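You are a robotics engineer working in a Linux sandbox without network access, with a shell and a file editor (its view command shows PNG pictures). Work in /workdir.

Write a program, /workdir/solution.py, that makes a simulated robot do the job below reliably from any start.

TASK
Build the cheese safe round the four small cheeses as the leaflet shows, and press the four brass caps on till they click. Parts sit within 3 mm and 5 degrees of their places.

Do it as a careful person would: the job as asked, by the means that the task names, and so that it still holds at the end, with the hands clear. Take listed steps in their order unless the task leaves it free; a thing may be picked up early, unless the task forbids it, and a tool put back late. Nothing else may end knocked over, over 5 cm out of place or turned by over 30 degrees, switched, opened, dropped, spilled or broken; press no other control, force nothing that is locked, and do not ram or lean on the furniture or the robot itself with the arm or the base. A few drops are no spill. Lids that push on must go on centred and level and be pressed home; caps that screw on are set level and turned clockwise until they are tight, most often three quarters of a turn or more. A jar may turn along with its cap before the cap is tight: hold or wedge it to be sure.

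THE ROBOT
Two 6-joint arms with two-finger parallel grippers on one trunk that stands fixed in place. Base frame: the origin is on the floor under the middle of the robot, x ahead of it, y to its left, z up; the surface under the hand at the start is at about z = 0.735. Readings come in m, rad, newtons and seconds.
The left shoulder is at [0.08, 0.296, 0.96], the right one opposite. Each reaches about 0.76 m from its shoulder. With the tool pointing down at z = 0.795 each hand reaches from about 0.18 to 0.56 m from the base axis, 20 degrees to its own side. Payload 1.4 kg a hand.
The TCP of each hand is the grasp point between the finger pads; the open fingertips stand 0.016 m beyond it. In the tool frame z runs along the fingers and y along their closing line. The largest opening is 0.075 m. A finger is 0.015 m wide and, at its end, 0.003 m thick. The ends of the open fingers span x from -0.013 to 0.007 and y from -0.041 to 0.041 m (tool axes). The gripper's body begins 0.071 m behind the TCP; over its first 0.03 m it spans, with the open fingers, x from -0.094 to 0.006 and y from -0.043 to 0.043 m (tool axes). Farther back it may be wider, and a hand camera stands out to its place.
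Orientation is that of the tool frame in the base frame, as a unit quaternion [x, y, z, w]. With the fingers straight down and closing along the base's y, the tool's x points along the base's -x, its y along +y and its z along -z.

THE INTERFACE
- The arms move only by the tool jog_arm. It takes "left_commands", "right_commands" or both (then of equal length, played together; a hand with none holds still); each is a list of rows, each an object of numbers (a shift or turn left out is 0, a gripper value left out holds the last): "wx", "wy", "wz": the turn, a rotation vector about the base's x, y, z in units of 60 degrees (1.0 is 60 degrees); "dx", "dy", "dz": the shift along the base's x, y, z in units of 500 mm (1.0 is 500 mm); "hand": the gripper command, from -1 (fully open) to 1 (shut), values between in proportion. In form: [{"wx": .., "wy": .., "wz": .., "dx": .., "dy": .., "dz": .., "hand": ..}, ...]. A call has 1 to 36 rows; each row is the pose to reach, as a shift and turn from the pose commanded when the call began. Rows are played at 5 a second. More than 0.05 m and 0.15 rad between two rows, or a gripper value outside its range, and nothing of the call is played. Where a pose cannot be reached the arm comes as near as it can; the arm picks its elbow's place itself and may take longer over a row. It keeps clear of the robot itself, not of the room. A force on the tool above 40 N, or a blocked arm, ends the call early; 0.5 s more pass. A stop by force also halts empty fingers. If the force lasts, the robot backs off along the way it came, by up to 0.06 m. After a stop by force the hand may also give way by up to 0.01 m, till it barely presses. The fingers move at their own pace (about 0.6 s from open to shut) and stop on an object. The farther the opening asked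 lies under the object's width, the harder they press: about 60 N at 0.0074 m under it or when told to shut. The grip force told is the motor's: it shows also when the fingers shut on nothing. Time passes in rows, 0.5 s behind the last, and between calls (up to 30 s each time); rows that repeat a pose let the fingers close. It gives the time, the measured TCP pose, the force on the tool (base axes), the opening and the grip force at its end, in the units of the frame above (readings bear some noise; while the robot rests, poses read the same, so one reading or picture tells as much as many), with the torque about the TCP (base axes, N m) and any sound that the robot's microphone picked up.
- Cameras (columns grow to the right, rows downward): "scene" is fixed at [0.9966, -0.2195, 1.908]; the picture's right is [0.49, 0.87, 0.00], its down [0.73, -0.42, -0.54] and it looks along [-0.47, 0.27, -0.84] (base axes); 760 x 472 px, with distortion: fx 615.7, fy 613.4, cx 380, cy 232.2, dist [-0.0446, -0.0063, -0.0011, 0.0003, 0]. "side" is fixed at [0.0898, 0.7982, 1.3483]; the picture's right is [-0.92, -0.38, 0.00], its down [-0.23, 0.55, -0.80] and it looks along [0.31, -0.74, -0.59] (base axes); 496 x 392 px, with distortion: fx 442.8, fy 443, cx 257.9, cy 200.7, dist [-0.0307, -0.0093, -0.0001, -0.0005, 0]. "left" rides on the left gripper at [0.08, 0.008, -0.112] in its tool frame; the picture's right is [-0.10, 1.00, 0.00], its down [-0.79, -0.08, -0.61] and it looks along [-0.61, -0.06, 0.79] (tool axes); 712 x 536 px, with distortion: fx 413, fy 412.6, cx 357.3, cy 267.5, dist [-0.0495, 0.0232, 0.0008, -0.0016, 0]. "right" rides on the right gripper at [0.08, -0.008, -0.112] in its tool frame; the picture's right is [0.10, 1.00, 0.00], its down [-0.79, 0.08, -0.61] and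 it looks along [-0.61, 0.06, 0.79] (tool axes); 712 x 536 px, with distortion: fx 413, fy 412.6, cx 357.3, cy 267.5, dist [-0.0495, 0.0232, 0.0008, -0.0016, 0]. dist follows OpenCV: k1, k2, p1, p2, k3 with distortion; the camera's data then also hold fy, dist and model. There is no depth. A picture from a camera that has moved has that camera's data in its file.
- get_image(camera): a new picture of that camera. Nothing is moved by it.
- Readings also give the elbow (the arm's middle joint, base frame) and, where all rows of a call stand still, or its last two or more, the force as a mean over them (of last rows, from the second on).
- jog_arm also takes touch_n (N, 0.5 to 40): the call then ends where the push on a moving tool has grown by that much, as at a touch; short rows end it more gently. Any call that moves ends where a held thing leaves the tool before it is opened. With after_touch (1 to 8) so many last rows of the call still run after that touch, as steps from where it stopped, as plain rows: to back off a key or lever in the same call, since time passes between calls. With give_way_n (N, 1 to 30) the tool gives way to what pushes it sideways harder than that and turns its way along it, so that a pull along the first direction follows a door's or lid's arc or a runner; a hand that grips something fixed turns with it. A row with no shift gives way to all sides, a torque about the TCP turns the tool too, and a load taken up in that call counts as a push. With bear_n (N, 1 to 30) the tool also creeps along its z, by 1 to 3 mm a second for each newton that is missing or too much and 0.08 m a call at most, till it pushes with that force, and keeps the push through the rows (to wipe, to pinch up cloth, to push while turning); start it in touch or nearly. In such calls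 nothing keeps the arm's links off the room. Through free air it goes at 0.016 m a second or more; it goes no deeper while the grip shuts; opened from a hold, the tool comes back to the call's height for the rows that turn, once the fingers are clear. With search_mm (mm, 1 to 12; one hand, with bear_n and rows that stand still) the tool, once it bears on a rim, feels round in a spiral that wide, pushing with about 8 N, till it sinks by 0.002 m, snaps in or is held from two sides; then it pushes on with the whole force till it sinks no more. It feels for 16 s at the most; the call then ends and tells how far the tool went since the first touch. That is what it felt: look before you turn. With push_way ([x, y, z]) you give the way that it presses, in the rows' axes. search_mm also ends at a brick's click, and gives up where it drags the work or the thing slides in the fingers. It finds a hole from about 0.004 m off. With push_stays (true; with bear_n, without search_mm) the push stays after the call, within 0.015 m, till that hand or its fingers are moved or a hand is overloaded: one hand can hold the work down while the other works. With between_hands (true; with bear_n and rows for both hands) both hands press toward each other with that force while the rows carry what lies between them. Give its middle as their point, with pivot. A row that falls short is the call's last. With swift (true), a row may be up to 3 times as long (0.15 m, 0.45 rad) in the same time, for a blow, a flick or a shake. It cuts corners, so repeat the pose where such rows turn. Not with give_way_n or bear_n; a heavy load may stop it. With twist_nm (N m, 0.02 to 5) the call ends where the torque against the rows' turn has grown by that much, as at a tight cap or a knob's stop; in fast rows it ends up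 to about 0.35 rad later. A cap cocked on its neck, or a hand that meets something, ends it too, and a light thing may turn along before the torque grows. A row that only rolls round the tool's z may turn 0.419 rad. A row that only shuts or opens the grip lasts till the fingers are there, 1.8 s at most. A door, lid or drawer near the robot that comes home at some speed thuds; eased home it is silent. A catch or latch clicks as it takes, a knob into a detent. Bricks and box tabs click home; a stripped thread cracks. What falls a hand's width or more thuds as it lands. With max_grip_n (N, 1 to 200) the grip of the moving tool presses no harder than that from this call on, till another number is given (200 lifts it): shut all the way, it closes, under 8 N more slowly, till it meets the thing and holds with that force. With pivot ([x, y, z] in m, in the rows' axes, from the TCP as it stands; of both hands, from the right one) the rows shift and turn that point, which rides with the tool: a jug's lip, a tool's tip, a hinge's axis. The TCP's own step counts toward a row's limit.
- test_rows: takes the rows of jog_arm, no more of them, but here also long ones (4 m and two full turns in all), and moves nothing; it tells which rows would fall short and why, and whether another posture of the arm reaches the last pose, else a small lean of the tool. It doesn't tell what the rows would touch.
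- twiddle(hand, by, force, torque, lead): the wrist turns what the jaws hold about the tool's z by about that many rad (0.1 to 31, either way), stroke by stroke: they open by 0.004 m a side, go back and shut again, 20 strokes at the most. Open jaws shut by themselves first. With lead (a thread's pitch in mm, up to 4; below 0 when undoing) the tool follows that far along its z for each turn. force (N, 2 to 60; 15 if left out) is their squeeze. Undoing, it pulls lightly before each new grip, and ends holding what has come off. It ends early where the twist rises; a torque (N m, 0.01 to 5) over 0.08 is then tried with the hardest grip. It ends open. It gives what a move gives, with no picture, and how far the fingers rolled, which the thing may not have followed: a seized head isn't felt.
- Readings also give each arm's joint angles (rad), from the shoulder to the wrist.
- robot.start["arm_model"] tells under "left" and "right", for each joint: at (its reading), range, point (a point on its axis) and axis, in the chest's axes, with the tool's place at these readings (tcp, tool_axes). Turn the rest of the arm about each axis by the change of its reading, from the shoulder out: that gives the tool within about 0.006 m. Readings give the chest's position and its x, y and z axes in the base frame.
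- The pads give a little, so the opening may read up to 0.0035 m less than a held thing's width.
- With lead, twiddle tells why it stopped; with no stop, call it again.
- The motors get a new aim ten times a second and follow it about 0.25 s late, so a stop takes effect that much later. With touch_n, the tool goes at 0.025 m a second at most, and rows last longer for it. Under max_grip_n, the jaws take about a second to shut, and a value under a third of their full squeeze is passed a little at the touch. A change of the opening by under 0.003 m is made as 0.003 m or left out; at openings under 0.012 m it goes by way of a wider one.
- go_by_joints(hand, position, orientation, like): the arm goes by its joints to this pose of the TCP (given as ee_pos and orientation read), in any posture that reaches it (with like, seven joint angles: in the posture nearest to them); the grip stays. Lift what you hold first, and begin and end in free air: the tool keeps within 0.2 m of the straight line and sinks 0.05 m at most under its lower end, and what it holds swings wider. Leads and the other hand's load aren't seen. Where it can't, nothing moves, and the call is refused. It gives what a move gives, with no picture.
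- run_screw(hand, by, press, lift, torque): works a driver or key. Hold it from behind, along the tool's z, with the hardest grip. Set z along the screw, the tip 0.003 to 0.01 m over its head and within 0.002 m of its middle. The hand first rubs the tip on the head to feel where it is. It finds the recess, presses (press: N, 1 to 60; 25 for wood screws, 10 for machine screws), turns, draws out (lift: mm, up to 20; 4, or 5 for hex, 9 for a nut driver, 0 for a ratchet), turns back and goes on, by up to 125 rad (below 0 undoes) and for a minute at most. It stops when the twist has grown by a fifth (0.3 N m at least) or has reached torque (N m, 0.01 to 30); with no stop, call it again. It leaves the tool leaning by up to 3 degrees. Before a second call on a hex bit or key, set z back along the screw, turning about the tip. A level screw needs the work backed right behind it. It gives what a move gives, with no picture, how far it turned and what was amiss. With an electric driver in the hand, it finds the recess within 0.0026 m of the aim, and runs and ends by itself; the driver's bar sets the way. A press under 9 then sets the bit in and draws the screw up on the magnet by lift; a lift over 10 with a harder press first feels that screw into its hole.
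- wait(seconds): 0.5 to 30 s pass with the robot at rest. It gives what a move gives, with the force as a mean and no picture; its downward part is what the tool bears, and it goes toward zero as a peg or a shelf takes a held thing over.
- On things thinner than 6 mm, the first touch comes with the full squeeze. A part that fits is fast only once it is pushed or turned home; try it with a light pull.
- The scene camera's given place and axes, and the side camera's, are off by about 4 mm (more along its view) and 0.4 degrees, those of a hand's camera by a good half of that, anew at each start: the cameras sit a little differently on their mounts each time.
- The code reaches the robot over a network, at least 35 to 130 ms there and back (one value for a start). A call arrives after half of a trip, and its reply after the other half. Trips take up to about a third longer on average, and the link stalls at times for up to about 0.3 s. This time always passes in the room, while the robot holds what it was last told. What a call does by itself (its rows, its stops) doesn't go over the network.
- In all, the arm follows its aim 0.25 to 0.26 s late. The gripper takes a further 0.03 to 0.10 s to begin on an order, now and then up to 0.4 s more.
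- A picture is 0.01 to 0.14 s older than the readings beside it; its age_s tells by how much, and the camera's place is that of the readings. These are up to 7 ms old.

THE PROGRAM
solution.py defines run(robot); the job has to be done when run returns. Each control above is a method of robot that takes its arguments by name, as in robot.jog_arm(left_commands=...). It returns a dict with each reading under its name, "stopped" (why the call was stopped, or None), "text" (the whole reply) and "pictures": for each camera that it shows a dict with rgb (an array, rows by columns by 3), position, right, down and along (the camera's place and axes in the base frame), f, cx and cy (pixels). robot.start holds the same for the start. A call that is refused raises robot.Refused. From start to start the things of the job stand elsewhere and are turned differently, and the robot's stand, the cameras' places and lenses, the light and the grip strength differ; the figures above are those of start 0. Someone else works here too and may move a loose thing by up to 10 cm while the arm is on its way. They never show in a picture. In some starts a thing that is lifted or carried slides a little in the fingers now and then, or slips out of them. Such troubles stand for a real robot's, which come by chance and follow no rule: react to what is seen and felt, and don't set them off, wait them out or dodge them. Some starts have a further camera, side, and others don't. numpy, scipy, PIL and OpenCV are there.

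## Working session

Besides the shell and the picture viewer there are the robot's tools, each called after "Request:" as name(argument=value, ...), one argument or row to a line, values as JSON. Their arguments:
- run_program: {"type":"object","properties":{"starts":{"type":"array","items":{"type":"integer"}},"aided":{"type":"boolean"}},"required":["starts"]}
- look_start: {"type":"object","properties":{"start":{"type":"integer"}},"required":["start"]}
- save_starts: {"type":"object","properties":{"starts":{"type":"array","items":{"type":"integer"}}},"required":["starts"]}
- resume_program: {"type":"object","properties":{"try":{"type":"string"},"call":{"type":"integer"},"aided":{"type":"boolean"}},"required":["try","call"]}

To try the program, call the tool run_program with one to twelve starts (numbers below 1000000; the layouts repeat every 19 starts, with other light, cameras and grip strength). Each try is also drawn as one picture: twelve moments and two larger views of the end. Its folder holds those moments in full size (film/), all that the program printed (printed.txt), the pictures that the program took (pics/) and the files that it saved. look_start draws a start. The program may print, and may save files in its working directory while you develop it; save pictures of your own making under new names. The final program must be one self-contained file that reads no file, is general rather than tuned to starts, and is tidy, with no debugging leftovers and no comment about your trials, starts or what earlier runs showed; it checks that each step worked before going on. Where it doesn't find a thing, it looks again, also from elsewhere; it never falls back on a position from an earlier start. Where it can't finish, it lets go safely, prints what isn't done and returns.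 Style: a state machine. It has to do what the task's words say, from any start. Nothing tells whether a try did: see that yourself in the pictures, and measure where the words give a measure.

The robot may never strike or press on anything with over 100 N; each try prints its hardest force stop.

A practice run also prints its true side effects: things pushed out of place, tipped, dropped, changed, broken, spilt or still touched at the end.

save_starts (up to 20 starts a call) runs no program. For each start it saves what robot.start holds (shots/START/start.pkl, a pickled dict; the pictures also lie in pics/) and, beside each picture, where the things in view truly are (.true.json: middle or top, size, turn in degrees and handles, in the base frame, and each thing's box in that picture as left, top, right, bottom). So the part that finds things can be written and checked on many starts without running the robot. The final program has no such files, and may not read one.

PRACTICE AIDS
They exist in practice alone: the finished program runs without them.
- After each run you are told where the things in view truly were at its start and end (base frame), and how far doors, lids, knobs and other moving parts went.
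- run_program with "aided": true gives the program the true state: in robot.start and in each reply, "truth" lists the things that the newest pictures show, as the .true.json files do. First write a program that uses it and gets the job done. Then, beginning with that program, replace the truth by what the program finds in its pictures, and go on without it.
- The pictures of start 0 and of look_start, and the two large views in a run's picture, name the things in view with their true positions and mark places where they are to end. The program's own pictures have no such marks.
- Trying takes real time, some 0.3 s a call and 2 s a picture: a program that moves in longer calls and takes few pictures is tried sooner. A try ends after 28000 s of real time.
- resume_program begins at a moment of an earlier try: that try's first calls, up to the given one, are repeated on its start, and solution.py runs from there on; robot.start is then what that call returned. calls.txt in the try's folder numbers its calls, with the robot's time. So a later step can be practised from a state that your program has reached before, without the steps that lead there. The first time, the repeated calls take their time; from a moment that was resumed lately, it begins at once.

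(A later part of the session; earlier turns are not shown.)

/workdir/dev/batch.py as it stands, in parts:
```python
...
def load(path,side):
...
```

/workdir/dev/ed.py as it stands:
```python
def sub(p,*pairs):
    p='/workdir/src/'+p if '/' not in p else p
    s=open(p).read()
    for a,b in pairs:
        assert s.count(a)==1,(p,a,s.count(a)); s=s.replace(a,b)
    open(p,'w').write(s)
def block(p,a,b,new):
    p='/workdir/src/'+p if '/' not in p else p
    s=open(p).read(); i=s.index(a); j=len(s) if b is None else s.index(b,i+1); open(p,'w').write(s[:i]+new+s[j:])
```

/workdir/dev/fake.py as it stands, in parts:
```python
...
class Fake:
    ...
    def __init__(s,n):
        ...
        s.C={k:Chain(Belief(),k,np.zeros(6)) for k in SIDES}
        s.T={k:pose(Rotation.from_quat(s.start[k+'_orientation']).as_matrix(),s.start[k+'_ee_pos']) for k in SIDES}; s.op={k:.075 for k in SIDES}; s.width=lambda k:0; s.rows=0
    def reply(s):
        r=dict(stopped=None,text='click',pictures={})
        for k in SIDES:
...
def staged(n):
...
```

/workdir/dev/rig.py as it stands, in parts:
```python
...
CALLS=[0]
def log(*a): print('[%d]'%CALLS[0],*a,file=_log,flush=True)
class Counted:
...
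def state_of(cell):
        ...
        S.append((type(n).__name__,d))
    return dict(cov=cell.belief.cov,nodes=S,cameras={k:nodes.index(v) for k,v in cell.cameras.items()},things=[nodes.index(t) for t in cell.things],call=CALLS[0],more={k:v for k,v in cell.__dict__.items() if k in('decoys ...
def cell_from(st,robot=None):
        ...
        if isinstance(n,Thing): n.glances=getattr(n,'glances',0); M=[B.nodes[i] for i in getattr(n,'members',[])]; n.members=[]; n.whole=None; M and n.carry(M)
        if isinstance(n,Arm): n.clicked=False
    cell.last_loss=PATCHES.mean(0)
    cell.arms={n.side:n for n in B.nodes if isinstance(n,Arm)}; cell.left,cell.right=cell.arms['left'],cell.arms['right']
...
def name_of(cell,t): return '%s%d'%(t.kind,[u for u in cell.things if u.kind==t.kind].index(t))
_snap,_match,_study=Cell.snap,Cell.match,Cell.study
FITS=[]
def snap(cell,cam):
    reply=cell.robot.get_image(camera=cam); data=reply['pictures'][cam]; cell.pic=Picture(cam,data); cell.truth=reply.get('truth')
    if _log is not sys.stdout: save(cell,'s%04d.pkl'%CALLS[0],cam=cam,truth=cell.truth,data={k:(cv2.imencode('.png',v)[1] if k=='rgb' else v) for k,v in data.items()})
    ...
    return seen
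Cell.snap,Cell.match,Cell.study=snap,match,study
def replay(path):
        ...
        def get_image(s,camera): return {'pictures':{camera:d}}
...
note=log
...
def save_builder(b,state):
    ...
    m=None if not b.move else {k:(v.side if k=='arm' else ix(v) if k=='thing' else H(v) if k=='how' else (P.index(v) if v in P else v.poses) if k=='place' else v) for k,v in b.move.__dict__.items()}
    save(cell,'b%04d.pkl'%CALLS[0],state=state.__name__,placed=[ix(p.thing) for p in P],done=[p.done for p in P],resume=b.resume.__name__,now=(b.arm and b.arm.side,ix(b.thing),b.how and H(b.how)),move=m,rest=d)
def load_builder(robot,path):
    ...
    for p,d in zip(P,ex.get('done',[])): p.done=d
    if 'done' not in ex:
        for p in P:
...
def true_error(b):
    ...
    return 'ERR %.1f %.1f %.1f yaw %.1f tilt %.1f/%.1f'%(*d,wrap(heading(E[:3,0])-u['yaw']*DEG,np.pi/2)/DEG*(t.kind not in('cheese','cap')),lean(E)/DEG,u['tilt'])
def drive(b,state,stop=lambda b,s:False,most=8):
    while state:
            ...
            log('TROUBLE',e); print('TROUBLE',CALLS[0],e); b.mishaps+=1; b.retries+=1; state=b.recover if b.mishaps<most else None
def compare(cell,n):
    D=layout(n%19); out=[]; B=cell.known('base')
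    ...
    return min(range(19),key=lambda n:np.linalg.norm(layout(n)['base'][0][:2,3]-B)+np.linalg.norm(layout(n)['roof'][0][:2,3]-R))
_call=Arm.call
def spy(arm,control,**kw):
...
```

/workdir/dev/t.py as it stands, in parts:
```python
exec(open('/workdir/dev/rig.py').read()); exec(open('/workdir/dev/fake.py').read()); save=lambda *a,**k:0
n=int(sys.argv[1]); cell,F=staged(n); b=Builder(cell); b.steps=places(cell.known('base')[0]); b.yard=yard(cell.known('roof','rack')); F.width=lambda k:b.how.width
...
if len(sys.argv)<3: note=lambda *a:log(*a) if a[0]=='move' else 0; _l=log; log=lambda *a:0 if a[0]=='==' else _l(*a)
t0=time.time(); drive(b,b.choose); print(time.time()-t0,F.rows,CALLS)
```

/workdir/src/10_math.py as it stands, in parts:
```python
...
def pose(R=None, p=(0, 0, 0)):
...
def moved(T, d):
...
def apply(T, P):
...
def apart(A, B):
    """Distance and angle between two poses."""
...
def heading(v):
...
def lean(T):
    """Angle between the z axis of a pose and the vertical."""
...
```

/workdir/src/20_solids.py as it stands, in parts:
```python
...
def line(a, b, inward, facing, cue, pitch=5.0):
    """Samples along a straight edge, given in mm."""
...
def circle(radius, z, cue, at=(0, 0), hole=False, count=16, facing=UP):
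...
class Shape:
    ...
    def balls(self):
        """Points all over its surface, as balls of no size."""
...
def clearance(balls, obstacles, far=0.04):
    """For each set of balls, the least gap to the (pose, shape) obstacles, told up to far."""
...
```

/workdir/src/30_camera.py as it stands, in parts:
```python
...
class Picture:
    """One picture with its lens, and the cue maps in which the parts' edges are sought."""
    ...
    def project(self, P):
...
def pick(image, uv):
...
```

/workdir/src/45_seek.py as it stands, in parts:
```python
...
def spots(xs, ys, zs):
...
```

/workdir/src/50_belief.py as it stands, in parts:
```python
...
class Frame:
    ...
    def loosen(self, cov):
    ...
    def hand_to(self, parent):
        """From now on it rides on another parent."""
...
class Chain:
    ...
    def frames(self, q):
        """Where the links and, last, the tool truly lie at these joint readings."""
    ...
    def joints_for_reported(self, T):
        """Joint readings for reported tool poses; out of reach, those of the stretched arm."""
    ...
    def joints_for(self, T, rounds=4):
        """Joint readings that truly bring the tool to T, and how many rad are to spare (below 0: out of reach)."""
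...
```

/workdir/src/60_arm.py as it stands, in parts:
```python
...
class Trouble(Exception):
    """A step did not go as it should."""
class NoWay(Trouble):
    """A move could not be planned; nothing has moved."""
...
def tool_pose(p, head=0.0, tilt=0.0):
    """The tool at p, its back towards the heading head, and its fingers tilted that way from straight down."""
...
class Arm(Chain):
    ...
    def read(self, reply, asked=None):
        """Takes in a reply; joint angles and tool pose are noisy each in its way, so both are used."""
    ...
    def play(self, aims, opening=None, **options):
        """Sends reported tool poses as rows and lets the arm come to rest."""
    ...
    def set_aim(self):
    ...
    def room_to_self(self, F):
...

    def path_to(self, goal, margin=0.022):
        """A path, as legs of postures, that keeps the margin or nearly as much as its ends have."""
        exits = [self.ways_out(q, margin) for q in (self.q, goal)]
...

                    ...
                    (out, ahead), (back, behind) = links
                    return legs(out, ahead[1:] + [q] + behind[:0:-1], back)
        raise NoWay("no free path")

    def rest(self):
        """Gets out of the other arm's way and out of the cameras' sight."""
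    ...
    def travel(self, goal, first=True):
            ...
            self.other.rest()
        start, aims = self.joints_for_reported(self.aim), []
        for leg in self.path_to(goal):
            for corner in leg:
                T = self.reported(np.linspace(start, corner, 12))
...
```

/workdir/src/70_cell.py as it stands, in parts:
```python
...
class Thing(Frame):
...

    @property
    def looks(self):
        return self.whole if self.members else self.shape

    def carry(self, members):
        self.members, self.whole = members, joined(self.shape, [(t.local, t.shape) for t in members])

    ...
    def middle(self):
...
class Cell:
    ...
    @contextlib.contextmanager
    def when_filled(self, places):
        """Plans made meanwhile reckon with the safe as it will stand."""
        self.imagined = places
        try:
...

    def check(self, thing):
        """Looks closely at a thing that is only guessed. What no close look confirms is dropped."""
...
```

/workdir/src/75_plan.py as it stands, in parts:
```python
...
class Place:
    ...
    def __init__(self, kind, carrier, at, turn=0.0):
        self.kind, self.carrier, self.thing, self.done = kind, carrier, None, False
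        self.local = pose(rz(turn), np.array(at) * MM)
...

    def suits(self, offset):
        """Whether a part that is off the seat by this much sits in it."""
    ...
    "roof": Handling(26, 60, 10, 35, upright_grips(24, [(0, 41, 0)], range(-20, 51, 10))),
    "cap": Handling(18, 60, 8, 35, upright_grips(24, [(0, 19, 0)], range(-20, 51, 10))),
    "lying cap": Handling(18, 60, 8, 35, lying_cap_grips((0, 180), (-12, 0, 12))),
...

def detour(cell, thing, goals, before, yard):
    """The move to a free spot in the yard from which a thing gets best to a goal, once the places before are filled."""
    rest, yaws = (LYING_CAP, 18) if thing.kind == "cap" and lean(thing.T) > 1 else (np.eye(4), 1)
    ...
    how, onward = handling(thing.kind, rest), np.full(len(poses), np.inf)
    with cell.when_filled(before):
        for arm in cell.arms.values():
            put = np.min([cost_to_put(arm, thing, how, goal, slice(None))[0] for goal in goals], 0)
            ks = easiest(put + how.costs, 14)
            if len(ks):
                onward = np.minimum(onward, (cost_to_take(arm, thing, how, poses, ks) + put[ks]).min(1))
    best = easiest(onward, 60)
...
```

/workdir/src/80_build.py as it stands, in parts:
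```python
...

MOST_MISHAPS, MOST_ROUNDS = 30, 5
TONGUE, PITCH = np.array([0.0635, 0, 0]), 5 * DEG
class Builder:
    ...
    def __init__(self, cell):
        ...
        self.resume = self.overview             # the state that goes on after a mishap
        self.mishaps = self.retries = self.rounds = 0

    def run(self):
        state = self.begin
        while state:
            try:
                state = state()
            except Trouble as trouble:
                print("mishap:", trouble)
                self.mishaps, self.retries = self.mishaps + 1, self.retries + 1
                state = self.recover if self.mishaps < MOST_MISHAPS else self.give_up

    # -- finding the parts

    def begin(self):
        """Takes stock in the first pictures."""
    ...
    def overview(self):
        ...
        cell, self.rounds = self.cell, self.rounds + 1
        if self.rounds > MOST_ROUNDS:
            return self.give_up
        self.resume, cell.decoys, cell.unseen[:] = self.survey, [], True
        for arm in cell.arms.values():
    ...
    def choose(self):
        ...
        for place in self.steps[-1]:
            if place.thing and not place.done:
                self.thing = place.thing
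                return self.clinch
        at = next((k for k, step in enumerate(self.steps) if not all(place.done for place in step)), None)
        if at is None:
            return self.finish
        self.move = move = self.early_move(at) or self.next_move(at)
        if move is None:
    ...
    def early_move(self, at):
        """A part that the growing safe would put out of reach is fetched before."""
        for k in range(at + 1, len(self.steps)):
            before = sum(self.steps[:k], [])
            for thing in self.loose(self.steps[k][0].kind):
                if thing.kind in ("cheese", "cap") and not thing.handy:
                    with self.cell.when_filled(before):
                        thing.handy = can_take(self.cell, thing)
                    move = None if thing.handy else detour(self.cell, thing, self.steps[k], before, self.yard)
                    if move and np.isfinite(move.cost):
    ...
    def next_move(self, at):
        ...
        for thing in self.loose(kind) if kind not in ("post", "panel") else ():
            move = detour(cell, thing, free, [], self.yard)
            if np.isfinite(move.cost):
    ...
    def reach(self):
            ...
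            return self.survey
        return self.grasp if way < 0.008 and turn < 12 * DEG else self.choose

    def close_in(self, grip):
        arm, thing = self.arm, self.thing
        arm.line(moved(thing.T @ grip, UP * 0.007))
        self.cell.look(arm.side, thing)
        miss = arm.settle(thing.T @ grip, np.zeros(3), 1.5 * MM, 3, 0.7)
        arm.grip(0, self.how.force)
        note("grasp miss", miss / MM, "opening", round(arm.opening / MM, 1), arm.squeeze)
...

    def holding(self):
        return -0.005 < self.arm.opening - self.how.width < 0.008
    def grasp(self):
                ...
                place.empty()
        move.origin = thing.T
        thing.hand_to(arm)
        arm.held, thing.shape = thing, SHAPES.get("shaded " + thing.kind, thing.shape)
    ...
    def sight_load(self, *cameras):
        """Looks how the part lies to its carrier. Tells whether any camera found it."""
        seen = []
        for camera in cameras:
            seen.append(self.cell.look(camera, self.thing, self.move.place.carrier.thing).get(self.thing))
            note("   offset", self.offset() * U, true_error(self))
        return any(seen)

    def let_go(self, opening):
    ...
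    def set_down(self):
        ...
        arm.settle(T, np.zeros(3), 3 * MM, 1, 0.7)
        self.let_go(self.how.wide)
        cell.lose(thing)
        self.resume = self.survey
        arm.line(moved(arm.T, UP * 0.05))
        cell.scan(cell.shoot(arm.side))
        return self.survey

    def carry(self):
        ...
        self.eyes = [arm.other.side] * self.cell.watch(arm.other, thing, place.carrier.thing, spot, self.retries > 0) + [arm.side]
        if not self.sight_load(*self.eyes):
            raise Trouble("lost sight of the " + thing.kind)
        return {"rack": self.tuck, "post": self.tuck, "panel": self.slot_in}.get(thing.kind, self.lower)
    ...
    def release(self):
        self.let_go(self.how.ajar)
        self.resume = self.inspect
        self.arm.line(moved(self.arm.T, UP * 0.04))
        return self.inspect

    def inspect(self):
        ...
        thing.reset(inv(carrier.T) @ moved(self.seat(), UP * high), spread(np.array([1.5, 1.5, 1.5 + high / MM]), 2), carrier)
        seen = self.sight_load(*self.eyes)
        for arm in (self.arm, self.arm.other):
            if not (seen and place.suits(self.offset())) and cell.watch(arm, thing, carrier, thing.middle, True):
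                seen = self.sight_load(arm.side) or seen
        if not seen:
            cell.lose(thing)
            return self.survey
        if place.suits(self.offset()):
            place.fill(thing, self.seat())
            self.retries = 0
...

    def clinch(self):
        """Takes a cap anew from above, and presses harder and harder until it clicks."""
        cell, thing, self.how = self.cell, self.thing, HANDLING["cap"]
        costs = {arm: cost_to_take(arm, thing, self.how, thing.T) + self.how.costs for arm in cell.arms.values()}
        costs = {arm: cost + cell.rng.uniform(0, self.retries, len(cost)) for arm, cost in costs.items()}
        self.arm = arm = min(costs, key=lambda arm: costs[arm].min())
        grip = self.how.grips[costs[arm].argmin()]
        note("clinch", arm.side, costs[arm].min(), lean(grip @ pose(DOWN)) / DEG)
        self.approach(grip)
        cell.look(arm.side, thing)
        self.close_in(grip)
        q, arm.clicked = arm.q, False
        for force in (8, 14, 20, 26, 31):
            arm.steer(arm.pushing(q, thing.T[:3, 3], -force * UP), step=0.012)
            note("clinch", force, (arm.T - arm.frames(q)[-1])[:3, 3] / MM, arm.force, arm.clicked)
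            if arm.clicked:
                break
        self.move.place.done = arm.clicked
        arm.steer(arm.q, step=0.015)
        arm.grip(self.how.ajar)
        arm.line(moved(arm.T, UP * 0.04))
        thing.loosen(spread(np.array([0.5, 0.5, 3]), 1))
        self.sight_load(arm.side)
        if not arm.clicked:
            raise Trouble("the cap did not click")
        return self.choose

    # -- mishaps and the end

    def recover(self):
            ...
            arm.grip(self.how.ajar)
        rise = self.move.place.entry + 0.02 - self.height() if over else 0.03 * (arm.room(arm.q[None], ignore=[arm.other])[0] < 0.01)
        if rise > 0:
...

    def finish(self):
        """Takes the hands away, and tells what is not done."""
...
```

```bash
cd /workdir; python3 - <<'E'
exec(open('/workdir/dev/ed.py').read())
sub('75_plan.py',
("self.kind, self.carrier, self.thing, self.done = kind, carrier, None, False","self.kind, self.carrier, self.thing, self.done, self.presses = kind, carrier, None, False, 0"),
("    def suits(self","""    @property
    def open(self):
        \"\"\"Whether there is still work to do here. A cap that won't click after some presses is left as it is.\"\"\"
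        return not self.done and self.presses < 4

    def suits(self"""),
("upright_grips(24, [(0, 19, 0)], range(-20, 51, 10))","upright_grips(24, [(0, 21, 0)], range(-20, 51, 10))"))
sub('70_cell.py',
("    def check(self",'''    def follow(self, base):
        """The fixed camera looks whether the safe has been shifted, and finds it again."""
        picture, eye = self.shoot("scene"), self.cameras["scene"].T
        if self.in_view(picture, base) < 0.3 or self.see(picture, base, 0.6):
            return False
        visible, doubt = self.sight(picture, eye, base.looks, self.blockers(base)), CLUES["base"][0].doubt(base.T, 18, 12)
        ways = np.arange(-2, 3) * 0.04
        fits = [Fit(picture, visible, inv(eye) @ moved(base.T, way), doubt, self.rng) for way in spots(ways, ways, 0)]
        best = max(fits, key=lambda fit: fit.share * (fit.count > 60))
        if best.share * (best.count > 60) < 0.68 or apart(base.T, eye @ best.T)[0] < 0.008:
            return False
        base.local = eye @ best.T
        base.loosen(CLUES["base"][0].doubt(base.T, 5, 3))
        self.see(picture, base, 0.6)
        return True

    def check(self'''))
sub('80_build.py',
("MOST_MISHAPS, MOST_ROUNDS = 30, 5","MOST_STEPS, MOST_MISHAPS, MOST_ROUNDS = 900, 40, 6"),
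("self.mishaps = self.retries = self.rounds = 0","self.mishaps = self.retries = self.rounds = self.snaps = 0"),
("""        state = self.begin
        while state:
            try:
                state = state()
            except Trouble as trouble:
                print("mishap:", trouble)
                self.mishaps, self.retries = self.mishaps + 1, self.retries + 1
                state = self.recover if self.mishaps < MOST_MISHAPS else self.give_up
""","""        state = self.begin
        for _ in range(MOST_STEPS):
            try:
                state = state()
            except Trouble as trouble:
                print("mishap:", trouble)
                self.mishaps, self.retries, state = self.mishaps + 1, self.retries + 1, self.recover
            if state is None or self.mishaps > MOST_MISHAPS:
                break
        self.lay_down()
        self.finish()
"""),
("""        if self.rounds > MOST_ROUNDS:
            return self.give_up
""","""        if self.rounds > MOST_ROUNDS:
            return None
"""),
("""            if place.thing and not place.done:
                self.thing = place.thing
                return self.clinch
        at = next((k for k, step in enumerate(self.steps) if not all(place.done for place in step)), None)
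        if at is None:
            return self.finish
""","""            if place.thing and place.open:
                return self.clinch
        at = next((k for k, step in enumerate(self.steps) if any(place.open for place in step)), None)
        if at is None:
            return None
"""),
("""        return self.grasp if way < 0.008 and turn < 12 * DEG else self.choose
""","""        easy = np.isfinite(awkwardness(arm, (thing.T @ self.move.grip)[None], self.how.wide, [thing], 0)[0])
        return self.grasp if way < 0.008 and turn < 12 * DEG and easy else self.choose
"""),
("        move.origin = thing.T\n","        move.origin, self.snaps = thing.T, self.cell.snaps\n"),
("""        \"\"\"Looks how the part lies to its carrier. Tells whether any camera found it.\"\"\"
        seen = []
        for camera in cameras:
            seen.append(self.cell.look(camera, self.thing, self.move.place.carrier.thing).get(self.thing))
            note("   offset", self.offset() * U, true_error(self))
        return any(seen)
""","""        \"\"\"Looks how the part lies to its carrier. Gives the things that any camera found.\"\"\"
        seen = set()
        for camera in cameras:
            seen |= {t for t, found in self.cell.look(camera, self.thing, self.move.place.carrier.thing).items() if found}
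            note("   offset", self.offset() * U, true_error(self))
        return seen
"""),
("""        arm, thing = self.arm, self.thing
        arm.grip(opening, self.how.force)
        thing.hand_to(None)
        arm.held, arm.claims = None, []
""","""        self.thing.hand_to(None)
        self.arm.held, self.arm.claims = None, []
        self.arm.grip(opening, self.how.force)
"""),
("""        self.let_go(self.how.wide)
        cell.lose(thing)
        self.resume = self.survey
        arm.line(moved(arm.T, UP * 0.05))
""","""        self.resume = self.survey
        cell.lose(thing)
        self.let_go(self.how.wide)
        arm.withdraw(0.05)
"""),
("""        if not self.sight_load(*self.eyes):
            raise""","""        seen, base = self.sight_load(*self.eyes), self.cell.known("base")[0]
        if not any(t.home or t is base for t in seen) and self.cell.follow(base):
            raise Trouble("the safe has been shifted")
        if thing not in seen:
            raise"""),
("""        self.let_go(self.how.ajar)
        self.resume = self.inspect
        self.arm.line(moved(self.arm.T, UP * 0.04))
""","""        self.resume = self.inspect
        self.let_go(self.how.ajar)
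        self.arm.withdraw(0.04)
"""),
("""        seen = self.sight_load(*self.eyes)
        for arm""","""        seen = thing in self.sight_load(*self.eyes)
        for arm"""),
("seen = self.sight_load(arm.side) or seen","seen = thing in self.sight_load(arm.side) or seen"),
)
block('80_build.py','    def clinch','    # -- mishaps','''    def clinch(self):
        """Takes a cap anew from above, and presses harder and harder until it clicks."""
        cell, place = self.cell, next(place for place in self.steps[-1] if place.thing and place.open)
        self.thing, self.how = thing, how = place.thing, HANDLING["cap"]
        if cell.snaps == self.snaps:
            place.presses += 1
            upright = 4 * lean(how.grips @ pose(DOWN)) ** 2 + cell.rng.uniform(0, place.presses - 1, len(how.grips))
            costs = {arm: cost_to_take(arm, thing, how, thing.T) + upright for arm in cell.arms.values()}
            self.arm = arm = min(costs, key=lambda arm: costs[arm].min())
            grip = how.grips[costs[arm].argmin()]
            note("clinch", arm.side, costs[arm].min(), lean(grip @ pose(DOWN)) / DEG)
            self.approach(grip)
            cell.look(arm.side, thing)
            self.close_in(grip)
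            q = arm.q
            for force in (10, 16, 22, 27, 32, 36):
                if cell.snaps == self.snaps:
                    arm.steer(arm.pushing(q, thing.T[:3, 3], -force * UP), step=0.012)
                    note("clinch", force, (arm.T - arm.frames(q)[-1])[:3, 3] / MM, arm.force)
            arm.steer(q, step=0.015)
            arm.grip(how.ajar)
            arm.withdraw(0.04)
        if cell.snaps == self.snaps:
            raise Trouble("the cap did not click")
        place.done, self.retries = True, 0
        return self.choose

''')
block('80_build.py','        rise = self.move','    def finish','''        if over and self.height() < self.move.place.entry + 0.02 and arm.held:
            try:
                arm.line(moved(arm.T, UP * (self.move.place.entry + 0.02 - self.height())), 0.008)
            except NoWay:
                return self.release
        elif not arm.held and arm.room(arm.q[None], ignore=[arm.other])[0] < 0.01:
            arm.withdraw(0.03)
        if self.retries > 1:
            arm.other.rest()
        return self.resume

    def lay_down(self):
        """Puts what is still held on a free spot of the table."""
        arm = self.arm
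        with contextlib.suppress(Trouble):
            if arm and arm.held:
                self.recover()
        if arm and arm.held:
            spare = self.yard[np.argsort(-clearance(np.c_[self.yard, 0 * self.yard[:, 0]][:, None], self.cell.obstacles(), 0.3))]
            for T in (pose(None, spare[:12])[:, None] @ about_z(8)).reshape(-1, 4, 4):
                with contextlib.suppress(Trouble):
                    lowest = apply(T, arm.held.shape.balls[:, :3])[:, 2].min()
                    tool = moved(T, UP * (TABLE + 0.002 - lowest)) @ inv(arm.held.local)
                    arm.go(moved(tool, UP * HOVER))
                    arm.line(tool, 0.008)
                    return self.let_go(self.how.wide)

''')
# dev rig
sub('/workdir/dev/rig.py',
("_snap,_match,_study=Cell.snap,Cell.match,Cell.study","_snap,_match,_study=Cell.shoot,Cell.match,Cell.study"),
("Cell.snap,Cell.match,Cell.study=snap,match,study","Cell.shoot=Cell.snap=snap; Cell.match,Cell.study=match,study"),
("reply=cell.robot.get_image(camera=cam);","reply=cell.call('get_image',camera=cam);"),
("        if isinstance(n,Arm): n.clicked=False\n    cell.last_loss=PATCHES.mean(0)","        if isinstance(n,Arm) and not hasattr(n,'sent'): n.sent=n.aim\n    cell.last_loss=PATCHES.mean(0); cell.snaps=0"),
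("in('decoys','unseen','last_loss')","in('decoys','unseen','last_loss','snaps')"),
("done=[p.done for p in P],","done=[p.done for p in P],presses=[p.presses for p in P],"),
("    if 'done' not in ex:","    for p,d in zip(P,ex.get('presses',[])): p.presses=d\n    if 'done' not in ex:"),
)
block('/workdir/dev/rig.py','def drive(','def compare','''def drive(b,state,stop=lambda b,s:False,most=8,steps=MOST_STEPS):
    for _ in range(steps):
        save_builder(b,state); log('==',state.__name__)
        if stop(b,state): return
        try: state=state()
        except Trouble as e:
            log('TROUBLE',e); print('T',CALLS[0],str(e)[:60]); b.mishaps+=1; b.retries+=1; state=b.recover
        if state is None or b.mishaps>=most: break
    log('== end'); b.lay_down(); b.finish()
''')
block('/workdir/dev/rig.py','_call=Arm.call',None,'''_call=Cell.call
def spy(cell,control,**kw):
    r=_call(cell,control,**kw); cell.last_truth=r.get('truth')
    if r.get('heard'): log('HEARD',r['heard'])
    return r
Cell.call=spy
''')
sub('/workdir/dev/fake.py',("text='click',pictures={})","text='',pictures={},heard='snap' if s.rows%7==0 else None)"))
E
sed -n '/def recover/,/def lay_down/p' src/80_build.py; OMP_NUM_THREADS=1 python3 dev/t.py 0 2>&1 | tail -30
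```

```text
    def recover(self):
        """The hand backs off. A load that it still holds is tried again; one that is gone is sought."""
        arm, thing = self.arm, self.thing
        for each in self.cell.arms.values():
            each.claims = []
            if not each.aim_known:
                each.set_aim()
        if arm is None:
            return self.resume
        over = arm.held and np.linalg.norm(self.offset()[:2]) < 0.03
        if arm.held and not self.holding():
            thing.hand_to(None)
            arm.held, self.resume = None, self.inspect if over and isinstance(self.move.place, Place) else self.survey
            if self.resume == self.survey:
                self.cell.misplace(thing, self.move.origin)
        if arm.held:
            thing.loosen(thing.play(2))
        elif arm.opening < self.how.ajar - 0.003:
            arm.grip(self.how.ajar)
        if over and self.height() < self.move.place.entry + 0.02 and arm.held:
            try:
                arm.line(moved(arm.T, UP * (self.move.place.entry + 0.02 - self.height())), 0.008)
            except NoWay:
                return self.release
        elif not arm.held and arm.room(arm.q[None], ignore=[arm.other])[0] < 0.01:
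            arm.withdraw(0.03)
        if self.retries > 1:
            arm.other.rest()
        return self.resume

    def lay_down(self):
[486] HEARD snap
[489] TROUBLE the roof did not go down
T 489 the roof did not go down
[494] HEARD snap
[504] HEARD snap
[508] TROUBLE the roof did not go down
T 508 the roof did not go down
[510] HEARD snap
[520] HEARD snap
[524] HEARD snap
[527] TROUBLE the roof did not go down
T 527 the roof did not go down
[538] HEARD snap
[546] TROUBLE the roof did not go down
T 546 the roof did not go down
[547] HEARD snap
[549] HEARD snap
[556] HEARD snap
[563] HEARD snap
[565] TROUBLE the roof did not go down
T 565 the roof did not go down
[574] HEARD snap
[584] TROUBLE the roof did not go down
T 584 the roof did not go down
[590] HEARD snap
[603] TROUBLE the roof did not go down
T 603 the roof did not go down
[603] == end
Not done: 1 x roof, 4 x cap
53.84342098236084 3804 [610]
```

```bash
cd /workdir; python3 - <<'E'
exec(open('/workdir/dev/ed.py').read())
sub('80_build.py',
("    def holding(self):","""    def clicked(self):
        \"\"\"Whether a cap has clicked since it was picked up.\"\"\"
        return self.thing.kind == "cap" and self.cell.snaps > self.snaps

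    def holding(self):"""),
("""        if not seen:
            cell.lose(thing)
            return self.survey
        if place.suits(self.offset()):
""","""        if not seen and not self.clicked():
            cell.lose(thing)
            return self.survey
        if place.suits(self.offset()) or self.clicked():
"""),
("        if cell.snaps == self.snaps:\n            place","        if not self.clicked():\n            place"),
("                if cell.snaps == self.snaps:\n","                if not self.clicked():\n"),
("        if cell.snaps == self.snaps:\n            raise","        if not self.clicked():\n            raise"),
("""        if arm.held:
            thing.loosen(thing.play(2))
""","""        if over and arm.held and self.clicked():
            return self.release
        if arm.held:
            thing.loosen(thing.play(2))
"""),
("        if over and self.height() < self.move.place.entry + 0.02 and arm.held:","        if over and arm.held and self.height() < self.move.place.entry + 0.02:"),
)
sub('/workdir/dev/t.py',("Cell.study=","LOADS.update({k:0 for k in LOADS})\nCell.study="))
sub('/workdir/dev/fake.py',("heard='snap' if s.rows%7==0 else None","heard=s.heard()"),("s.rows=0\n","s.rows=0; s.heard=lambda:None\n"))
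sub('/workdir/dev/t.py',("LOADS.update","import inspect\nF.heard=lambda:'snap' if any(f.function=='clinch' and f.frame.f_locals.get('force')==22 for f in inspect.stack(0)) else None\nLOADS.update"))
E
du -sh runs; df -h /workdir | tail -1; (OMP_NUM_THREADS=1 python3 dev/t.py 0 2>&1 | tail -22 | cut -c1-150) & (OMP_NUM_THREADS=1 python3 dev/t.py 8 2>&1 | tail -22| cut -c1-150); wait
```

```text
4.2G	runs
/dev/vda        252G  5.9G   76G   8% /
[457] move cap right 2.3 [ 0.48 -0.26  0.74] [0.37 0.05 0.89] Place tilt 10 80 [-8.86  0.   10.56] 0.005
[499] HEARD snap
[502] move cap right 2.9 [ 0.52 -0.16  0.74] [0.36 0.19 0.89] Place tilt 12 90 [-11.7   -1.87   9.  ] 0.005
[534] TROUBLE no free path
T 534 no free path
[534] TROUBLE no free path
T 534 no free path
[534] TROUBLE no free path
T 534 no free path
[534] TROUBLE no free path
T 534 no free path
[534] TROUBLE no free path
T 534 no free path
[534] TROUBLE no free path
T 534 no free path
[534] TROUBLE no free path
T 534 no free path
[534] TROUBLE no free path
T 534 no free path
[534] == end
Not done: 3 x cap
61.70087480545044 3191 [537]
T 373 the panel sits askew
[374] move panel left 7.0 [0.57 0.06 0.77] [0.57 0.06 0.76] Place tilt 70 70 [ 20.   0. 107.] 0.008
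[414] TROUBLE the panel sits askew
T 414 the panel sits askew
[415] move panel left 6.8 [0.57 0.06 0.77] [0.57 0.06 0.76] Place tilt 70 70 [ 20.   0. 107.] 0.008
[455] TROUBLE the panel sits askew
T 455 the panel sits askew
[456] move panel left 7.4 [0.57 0.06 0.77] [0.57 0.06 0.76] Place tilt 70 70 [-20.   0. 107.] 0.008
[493] TROUBLE the panel sits askew
T 493 the panel sits askew
[494] move panel left 8.9 [0.57 0.06 0.77] [0.57 0.06 0.76] Place tilt 70 70 [-20.   0. 107.] 0.008
[531] TROUBLE the panel sits askew
T 531 the panel sits askew
[532] move panel left 7.9 [0.57 0.06 0.77] [0.57 0.06 0.76] Place tilt 60 60 [-40.   0. 107.] 0.016
[569] TROUBLE the panel sits askew
T 569 the panel sits askew
[570] move panel left 8.0 [0.57 0.06 0.77] [0.57 0.06 0.76] Place tilt 70 70 [-20.   0. 107.] 0.008
[607] TROUBLE the panel sits askew
T 607 the panel sits askew
[607] == end
Not done: 4 x panel, 1 x roof, 4 x cap
91.33896470069885 3782 [609]
```

```bash
cd /workdir; python3 - <<'E'
exec(open('/workdir/dev/ed.py').read())
sub('/workdir/dev/t.py',("LOADS.update","Place.suits=lambda p,o:True\nLOADS.update"),
("t0=time.time(); drive(b,b.choose);","""_path=Arm.path_to
def path_to(arm,goal,margin=.022):
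    try: return _path(arm,goal,margin)
    except NoWay:
        pickle.dump(dict(state_of(cell),extra=dict(side=arm.side,goal=goal)),open('/tmp/noway%d.pkl'%n,'wb')); raise
Arm.path_to=path_to
t0=time.time(); drive(b,b.choose,most=4);"""))
E
(OMP_NUM_THREADS=1 python3 dev/t.py 0 2>&1 | tail -12 | cut -c1-150) & (OMP_NUM_THREADS=1 python3 dev/t.py 8 2>&1 | tail -12| cut -c1-150); wait; cat > /tmp/r6.py <<'E'
exec(open('/workdir/dev/rig.py').read())
st=pickle.load(open('/tmp/noway%s.pkl'%sys.argv[1],'rb')); cell=cell_from(st); arm=cell.arms[st['extra']['side']]; goal=st['extra']['goal']
print(arm.side,arm.q,goal,arm.T[:3,3],arm.frames(goal)[-1][:3,3],'other',arm.other.q,arm.other.T[:3,3])
Q=np.array([arm.q,goal]); print('room',arm.room(Q),arm.room(Q,ignore=[arm.other]),arm.room_to_self(arm.frames(Q)))
for q in Q: print([(len(w),arm.room(w[-1][None]).round(3)) for w in arm.ways_out(q,.022)])
E
python3 /tmp/r6.py 0
```

```text
[502] move cap right 2.9 [ 0.52 -0.16  0.74] [0.36 0.19 0.89] Place tilt 12 90 [-11.7   -1.87   9.  ] 0.005
[534] TROUBLE no free path
T 534 no free path
[534] TROUBLE no free path
T 534 no free path
[534] TROUBLE no free path
T 534 no free path
[534] TROUBLE no free path
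T 534 no free path
[534] == end
Not done: 3 x cap
52.55993103981018 3189 [537]
[547] move cap right 2.2 [ 0.43 -0.22  0.74] [0.42 0.12 0.89] Place tilt 5 85 [-8.97  0.    9.78] 0.005
[577] TROUBLE no free path
T 577 no free path
[577] TROUBLE no free path
T 577 no free path
[577] TROUBLE no free path
T 577 no free path
[577] TROUBLE no free path
T 577 no free path
[577] == end
Not done: 3 x cap
84.38889074325562 3483 [579]
right [ 1.22  0.66  1.96 -1.07  0.7  -0.  ] [-0.6   0.06  1.42  1.45 -0.   -0.01] [0.35 0.19 0.94] [ 0.29 -0.46  1.06] other [-0.66 -0.31  1.78  1.34 -0.29  1.68] [0.32 0.22 1.09]
room [0.02 0.04] [0.02 0.04] [0.03 0.05]
[(1, array([0.02]))]
[(1, array([0.04]))]
```

```bash
cd /workdir; python3 - <<'E'
exec(open('/workdir/dev/ed.py').read())
block('60_arm.py','    def rest(self','        start, aims = self.joints_for_reported(self.aim), []\n        for leg','''    def rest(self, insist=True):
        """Gets out of the other arm's way and out of the cameras' sight. If that one bars the way, it goes first."""
        s = 1 if self.side == "left" else -1
        goal = self.joints_for(tool_pose((0.29, 0.46 * s, 1.06), 0.6 * s, 0.2))[0]
        try:
            if self.stride(self.q, goal) > 0.03:
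                self.travel(goal, False)
        except NoWay:
            if not insist or self.other.claims:
                raise
            self.other.rest(False)
            self.travel(goal, False)

    def travel(self, goal, first=True):
        """Goes round everything to a posture; if it comes first, the other arm makes way."""
        if not self.aim_known and self.room(self.q[None])[0] > 0.012:
            self.set_aim()
        way, first = np.linspace(self.q, goal, 12), first and not self.other.held
        if first and (self.room(way) < np.minimum(self.room(way, ignore=[self.other]), 0.035)).any():
            self.other.rest()
        legs = self.path_to(goal, 0.022)
        if not legs and first:
            self.other.rest()
        legs = legs or self.path_to(goal, 0.014)
        if not legs:
            raise NoWay("no free path")
''')
sub('60_arm.py',("        for leg in self.path_to(goal):\n","        for leg in legs:\n"),
("def path_to(self, goal, margin=0.022):\n        \"\"\"A path, as legs of postures, that keeps the margin or nearly as much as its ends have.","def path_to(self, goal, margin):\n        \"\"\"A path, as legs of postures, that keeps the margin or nearly as much as its ends have; or None."),
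("""behind[:0:-1], back)
        raise NoWay("no free path")""","""behind[:0:-1], back)
        return None"""))
sub('/workdir/dev/t.py',("""    try: return _path(arm,goal,margin)
    except NoWay:
        pickle.dump(dict(state_of(cell),extra=dict(side=arm.side,goal=goal)),open('/tmp/noway%d.pkl'%n,'wb')); raise""","""    r=_path(arm,goal,margin)
    if not r: print('nopath',CALLS[0],arm.side,margin); pickle.dump(dict(state_of(cell),extra=dict(side=arm.side,goal=goal)),open('/tmp/noway%d.pkl'%n,'wb'))
    return r"""))
E
cat dev/feas.sh; mkdir -p /tmp/f; seq 0 18 | OMP_NUM_THREADS=1 timeout 560 xargs -P2 -I{} sh -c 'python3 dev/t.py {} > /tmp/f/{}.txt 2>&1'; for i in $(seq 0 18); do echo "== $i: $(grep -c move /tmp/f/$i.txt) $(grep -E '^T |nopath|Not done|built|Error' /tmp/f/$i.txt | tr '\n' ';' | cut -c1-250)"; done
```

```text
export OMP_NUM_THREADS=1; cd /workdir; python3 dev/feas.py 0 1 2 3 4 5 6 7 8 9 > /tmp/a.txt 2>&1 & python3 dev/feas.py 10 11 12 13 14 15 16 17 18 > /tmp/b.txt 2>&1; wait; cat /tmp/a.txt /tmp/b.txt
== 0: 20 nopath 534 right 0.022;The cheese safe is built.;
== 1: 22 nopath 628 right 0.022;The cheese safe is built.;
== 2: 18 Not done: 1 x cap;
== 3: 20 The cheese safe is built.;
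== 4: 20 The cheese safe is built.;
== 5: 20 nopath 669 right 0.022;The cheese safe is built.;
== 6: 20 nopath 489 right 0.022;nopath 489 right 0.014;nopath 543 right 0.022;The cheese safe is built.;
== 7: 19 The cheese safe is built.;
== 8: 18 nopath 577 right 0.022;Not done: 2 x cap;
== 9: 20 nopath 529 right 0.022;The cheese safe is built.;
== 10: 19 Not done: 1 x cap;
== 11: 21 nopath 503 right 0.022;nopath 503 right 0.014;T 503 no free path;nopath 503 right 0.022;The cheese safe is built.;
== 12: 21 The cheese safe is built.;
== 13: 20 The cheese safe is built.;
== 14: 18 nopath 271 left 0.022;nopath 272 left 0.014;T 272 no free path;Not done: 1 x cap;
== 15: 4 Not done: 1 x cheese, 4 x post, 4 x panel, 1 x roof, 4 x cap;
== 16: 18 The cheese safe is built.;
== 17: 19 The cheese safe is built.;
== 18: 20 The cheese safe is built.;
```

```bash
cd /workdir; cut -c1-140 /tmp/f/15.txt; grep -E "cap" /tmp/f/8.txt /tmp/f/14.txt | cut -c1-150; cat > /tmp/r7.py <<'E'
exec(open('/workdir/dev/rig.py').read()); exec(open('/workdir/dev/fake.py').read())
for n in (2,8,10,14,15):
    cell,F=staged(n); print(n,[t.middle.round(2).tolist() for t in cell.known('cap')], [t.middle.round(3).tolist() for t in cell.known('cheese','base')] if n==15 else '')
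E
python3 /tmp/r7.py; ls shots/15/pics
```

```text
[0] move rack right 0.8 [ 0.66 -0.16  0.73] [0.52 0.07 0.76] Place tilt 36 36 [ 0.  0. 38.] 0.0
[30] move cheese left 0.9 [0.36 0.13 0.74] [0.55 0.04 0.77] Place tilt 26 26 [ 0.  0. 24.] 0.0
[61] move cheese left 0.8 [ 0.33 -0.    0.74] [0.55 0.1  0.77] Place tilt 19 19 [ 0.  0. 24.] 0.0
[92] move cheese left 1.0 [ 0.47 -0.09  0.73] [0.49 0.1  0.77] Place tilt 26 26 [ 0.  0. 24.] 0.0
[170] == end
Not done: 1 x cheese, 4 x post, 4 x panel, 1 x roof, 4 x cap
35.78337836265564 1182 [172]
/tmp/f/8.txt:[0] move cap left 6.3 [0.64 0.08 0.74] [ 0.45 -0.16  0.74] Station tilt 35 35 [-8.67  5.16 12.  ] 0.001
/tmp/f/8.txt:[480] move cap right 5.4 [ 0.45 -0.17  0.74] [0.56 0.13 0.89] Place tilt 16 80 [-12.04  -1.84  10.56] 0.005
/tmp/f/8.txt:[531] move cap right 6.5 [ 0.65 -0.02  0.74] [ 0.43 -0.22  0.74] Station tilt 51 51 [-10.74  -1.2    2.11] 0.001
/tmp/f/8.txt:[547] move cap right 2.2 [ 0.43 -0.22  0.74] [0.42 0.12 0.89] Place tilt 5 85 [-8.97  0.    9.78] 0.005
/tmp/f/8.txt:Not done: 2 x cap
/tmp/f/14.txt:[447] move cap left 3.8 [ 0.47 -0.11  0.74] [0.49 0.22 0.89] Place tilt 35 55 [-8.67 -0.   14.16] 0.005
/tmp/f/14.txt:[496] move cap left 6.6 [0.57 0.25 0.74] [0.35 0.22 0.89] Place tilt 20 70 [-9.14 -0.   12.08] 0.005
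/tmp/f/14.txt:[539] move cap right 5.0 [ 0.45 -0.03  0.74] [ 0.33 -0.2   0.74] Station tilt 20 20 [-9.14  0.    5.92] 0.001
/tmp/f/14.txt:[555] move cap right 2.2 [ 0.33 -0.21  0.74] [0.49 0.08 0.89] Place tilt 5 85 [-8.97  0.    9.78] 0.005
/tmp/f/14.txt:Not done: 1 x cap
2 [[0.28, -0.02, 0.74], [0.41, -0.08, 0.74], [0.61, 0.12, 0.74], [0.74, 0.49, 0.74]] 
8 [[0.64, 0.09, 0.74], [0.78, -0.17, 0.74], [0.66, -0.02, 0.74], [0.31, 0.51, 0.74]] 
10 [[0.6, -0.11, 0.74], [0.64, -0.31, 0.74], [0.6, -0.26, 0.74], [0.37, 0.46, 0.74]] 
14 [[0.45, -0.02, 0.74], [0.7, 0.54, 0.74], [0.47, -0.09, 0.74], [0.57, 0.24, 0.74]] 
15 [[0.54, -0.14, 0.74], [0.55, -0.28, 0.74], [0.62, -0.3, 0.74], [0.56, -0.18, 0.74]] [[0.524, 0.069, 0.749], [0.364, 0.129, 0.756], [0.67, 0.037, 0.748], [0.334, -0.004, 0.753], [0.467, -0.093, 0.748]]
000_left.json
000_left.png
000_left.true.json
000_right.json
000_right.png
000_right.true.json
000_scene.json
000_scene.png
000_scene.true.json
000_side.json
000_side.png
000_side.true.json
```

```bash
cd /workdir; cat > /tmp/r8.py <<'E'
exec(open('/workdir/dev/rig.py').read()); exec(open('/workdir/dev/fake.py').read())
cell,F=staged(15); t=max(cell.known('cheese'),key=lambda t:t.middle[0]); how=HANDLING['cheese']
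for arm in cell.arms.values():
    T=t.T@how.grips; q,sp=arm.joints_for(T); q2,sp2=arm.joints_for(moved(T,UP*.05)); ok=np.minimum(sp,sp2)>-.05
    gap=arm.room(q[ok],how.wide,False,(arm.other,t),.025) if ok.any() else []
    print(arm.side,ok.sum()); 
    for k,g in zip(np.where(ok)[0],gap): print('  tilt %.0f head %.0f spare %.2f %.2f gap %.1f'%(lean(T[k]@pose(DOWN))/DEG,heading(T[k][:3,2])/DEG,sp[k],sp2[k],g/MM))
print([(t.kind,t.middle.round(2).tolist()) for t in cell.known('leaflet','stand','holder','roof')])
E
python3 /tmp/r8.py
```

```text
left 10
  tilt 54 head -61 spare 0.15 0.12 gap -13.3
  tilt 47 head -46 spare 0.17 0.11 gap -2.4
  tilt 54 head -46 spare 0.50 0.50 gap -20.7
  tilt 47 head -31 spare 0.35 0.32 gap -2.4
  tilt 54 head -31 spare 0.62 0.62 gap -14.4
  tilt 47 head -16 spare 0.36 0.32 gap 4.6
  tilt 54 head -16 spare 0.63 0.62 gap -13.7
  tilt 47 head -1 spare 0.18 0.12 gap 0.1
  tilt 54 head -1 spare 0.51 0.50 gap -13.7
  tilt 54 head 14 spare 0.17 0.14 gap -20.7
right 3
  tilt 54 head 14 spare 0.03 0.02 gap -20.7
  tilt 54 head 29 spare 0.19 0.18 gap -11.2
  tilt 54 head 44 spare 0.02 0.01 gap 7.3
[('roof', [0.42, -0.23, 0.76]), ('holder', [0.46, 0.28, 0.74]), ('stand', [0.62, 0.28, 0.75]), ('leaflet', [0.85, -0.06, 0.87])]
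```

View /workdir/shots/15/pics/000_scene.png

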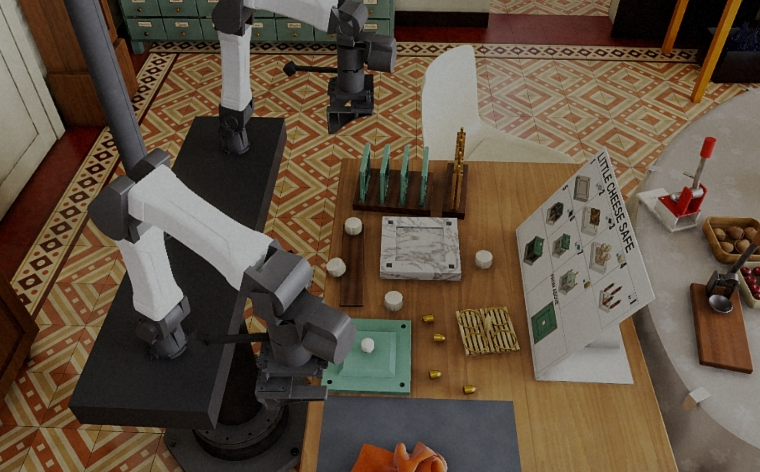

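```bash
cd /workdir; python3 - <<'E'
exec(open('/workdir/dev/ed.py').read())
sub('75_plan.py',
("def detour(cell, thing, goals, before, yard):\n    \"\"\"The move to a free spot in the yard from which a thing gets best to a goal, once the places before are filled.\"\"\"",
 "def detour(cell, thing, steps, yard):\n    \"\"\"The move to a free spot in the yard from which a thing gets best to a free place in the last of these steps.\"\"\""),
("""    with cell.when_filled(before):
        for arm in cell.arms.values():
            put = np.min([cost_to_put(arm, thing, how, goal, slice(None))[0] for goal in goals], 0)
            ks = easiest(put + how.costs, 14)
            if len(ks):
                onward =""","""    for arm in cell.arms.values():
        with cell.when_filled(steps[:-1]):
            put = np.min([cost_to_put(arm, thing, how, goal, slice(None))[0] for goal in steps[-1] if not goal.thing], 0)
        ks = easiest(put + how.costs, 14)
        with cell.when_filled(steps):
            if len(ks):
                onward ="""))
sub('70_cell.py',("def when_filled(self, places):\n        \"\"\"Plans made meanwhile reckon with the safe as it will stand.\"\"\"\n        self.imagined = places","def when_filled(self, steps):\n        \"\"\"Plans made meanwhile reckon with the safe as it will stand after some steps.\"\"\"\n        self.imagined = sum(steps, [])"))
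sub('80_build.py',
("""        for k in range(at + 1, len(self.steps)):
            before = sum(self.steps[:k], [])
""","""        for k in range(at, len(self.steps)):
"""),
("with self.cell.when_filled(before):","with self.cell.when_filled(self.steps[:k + 1]):"),
("detour(self.cell, thing, self.steps[k], before, self.yard)","detour(self.cell, thing, self.steps[:k + 1], self.yard)"),
("detour(cell, thing, free, [], self.yard)","detour(cell, thing, self.steps[:at + 1], self.yard)"))
E
for n in 15 8 16 3; do echo $n; done | OMP_NUM_THREADS=1 xargs -P2 -I{} sh -c 'python3 dev/t.py {} > /tmp/f/{}.txt 2>&1'; cut -c1-140 /tmp/f/15.txt; grep -h -E "Station|^T|Not|built" /tmp/f/8.txt /tmp/f/16.txt /tmp/f/3.txt | cut -c1-140
```

```text
[0] move rack right 0.8 [ 0.66 -0.16  0.73] [0.52 0.07 0.76] Place tilt 36 36 [ 0.  0. 38.] 0.0
[30] move cheese left 0.9 [0.36 0.13 0.74] [0.55 0.04 0.77] Place tilt 26 26 [ 0.  0. 24.] 0.0
[62] move cheese left 0.8 [ 0.33 -0.    0.74] [0.55 0.1  0.77] Place tilt 19 19 [ 0.  0. 24.] 0.0
[93] move cheese left 1.0 [ 0.47 -0.09  0.73] [0.49 0.1  0.77] Place tilt 26 26 [ 0.  0. 24.] 0.0
[171] == end
Not done: 1 x cheese, 4 x post, 4 x panel, 1 x roof, 4 x cap
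74.49679374694824 1195 [173]
[0] move cap left 6.3 [0.64 0.08 0.74] [ 0.45 -0.16  0.74] Station tilt 35 35 [-8.67  5.16 12.  ] 0.001
[531] move cap right 6.5 [ 0.65 -0.02  0.74] [ 0.41 -0.22  0.74] Station tilt 51 51 [-10.74  -1.2    2.11] 0.001
Not done: 2 x cap
The cheese safe is built.
[0] move cap right 8.4 [0.63 0.05 0.74] [ 0.54 -0.27  0.74] Station tilt 46 46 [-14.52  -4.61   4.52] 0.001
[614] move cap right 4.9 [ 0.57 -0.25  0.74] [ 0.35 -0.3   0.74] Station tilt 15 15 [-9.07  0.    6.67] 0.001
The cheese safe is built.
```

```bash
cd /workdir; cat > /tmp/r8.py <<'E'
exec(open('/workdir/dev/rig.py').read()); exec(open('/workdir/dev/fake.py').read())
cell,F=staged(15); t=max(cell.known('cheese'),key=lambda t:t.middle[0]); how=HANDLING['cheese']
steps=places(cell.known('base')[0]); Y=yard(cell.known('roof','rack'))
for k in (0,1,2):
    with cell.when_filled(steps[:k]): print(k,[cost_to_take(a,t,how,t.T).min() for a in cell.arms.values()])
print(len(Y)); room = clearance(np.c_[Y + UP * 0.005, 0 * Y[:, 0]][:, None], cell.obstacles([t]), 0.2); print(Y[room>t.shape.radius+.017], t.shape.radius)
m=detour(cell,t,steps[:2],Y); print(m.cost, m.place.poses[:,:3,3])
print(cost_to_put(cell.left,t,how,m.place,easiest(cost_to_take(cell.left,t,how,t.T),5)))
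E
python3 /tmp/r8.py
```

```text
0 [np.float64(1.5546947810055636), np.float64(inf)]
1 [np.float64(inf), np.float64(inf)]
2 [np.float64(inf), np.float64(inf)]
118
[] 0.031772629730634515Traceback (most recent call last):
  File "/tmp/r8.py", line 7, in <module>
    m=detour(cell,t,steps[:2],Y); print(m.cost, m.place.poses[:,:3,3])
                                                ^^^^^^^^^^^^^
AttributeError: 'NoneType' object has no attribute 'poses'
```

```bash
cd /workdir; cat > /tmp/r9.py <<'E'
exec(open('/workdir/dev/rig.py').read()); exec(open('/workdir/dev/fake.py').read())
ims=[]
for n in range(19):
    cell,F=staged(n); pic=Picture('scene',F.start['pictures']['scene']); Y=yard(cell.known('roof','rack','base'))
    room = clearance(np.c_[Y + UP * 0.005, 0 * Y[:, 0]][:, None], cell.obstacles(), 0.2)
    G=np.stack(np.meshgrid(np.arange(.2,.8,.002),np.arange(.35,-.45,-.002),indexing='xy'),-1); G=np.dstack([G,np.full(G.shape[:2],TABLE)])
    im=pick(pic.rgb,pic.project(apply(inv(pic.given),G.reshape(-1,3))).reshape(G.shape[0],-1,2)).astype(np.uint8).copy()
    for p,r in zip(Y,room): cv2.circle(im,(int((p[0]-.2)/.002),int((.35-p[1])/.002)),2 if r>.0375 else 1,(0,0,255) if r>.0375 else (255,0,0),-1)
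    cv2.putText(im,str(n),(5,20),0,.7,(255,255,0),2); ims.append(im)
ims+= [ims[0]*0]*2
cv2.imwrite('v/a.png',np.vstack([np.hstack(ims[i:i+7]) for i in (0,7,14)])[:,:,::-1])
E
python3 /tmp/r9.py
```

```text
(no output)
```

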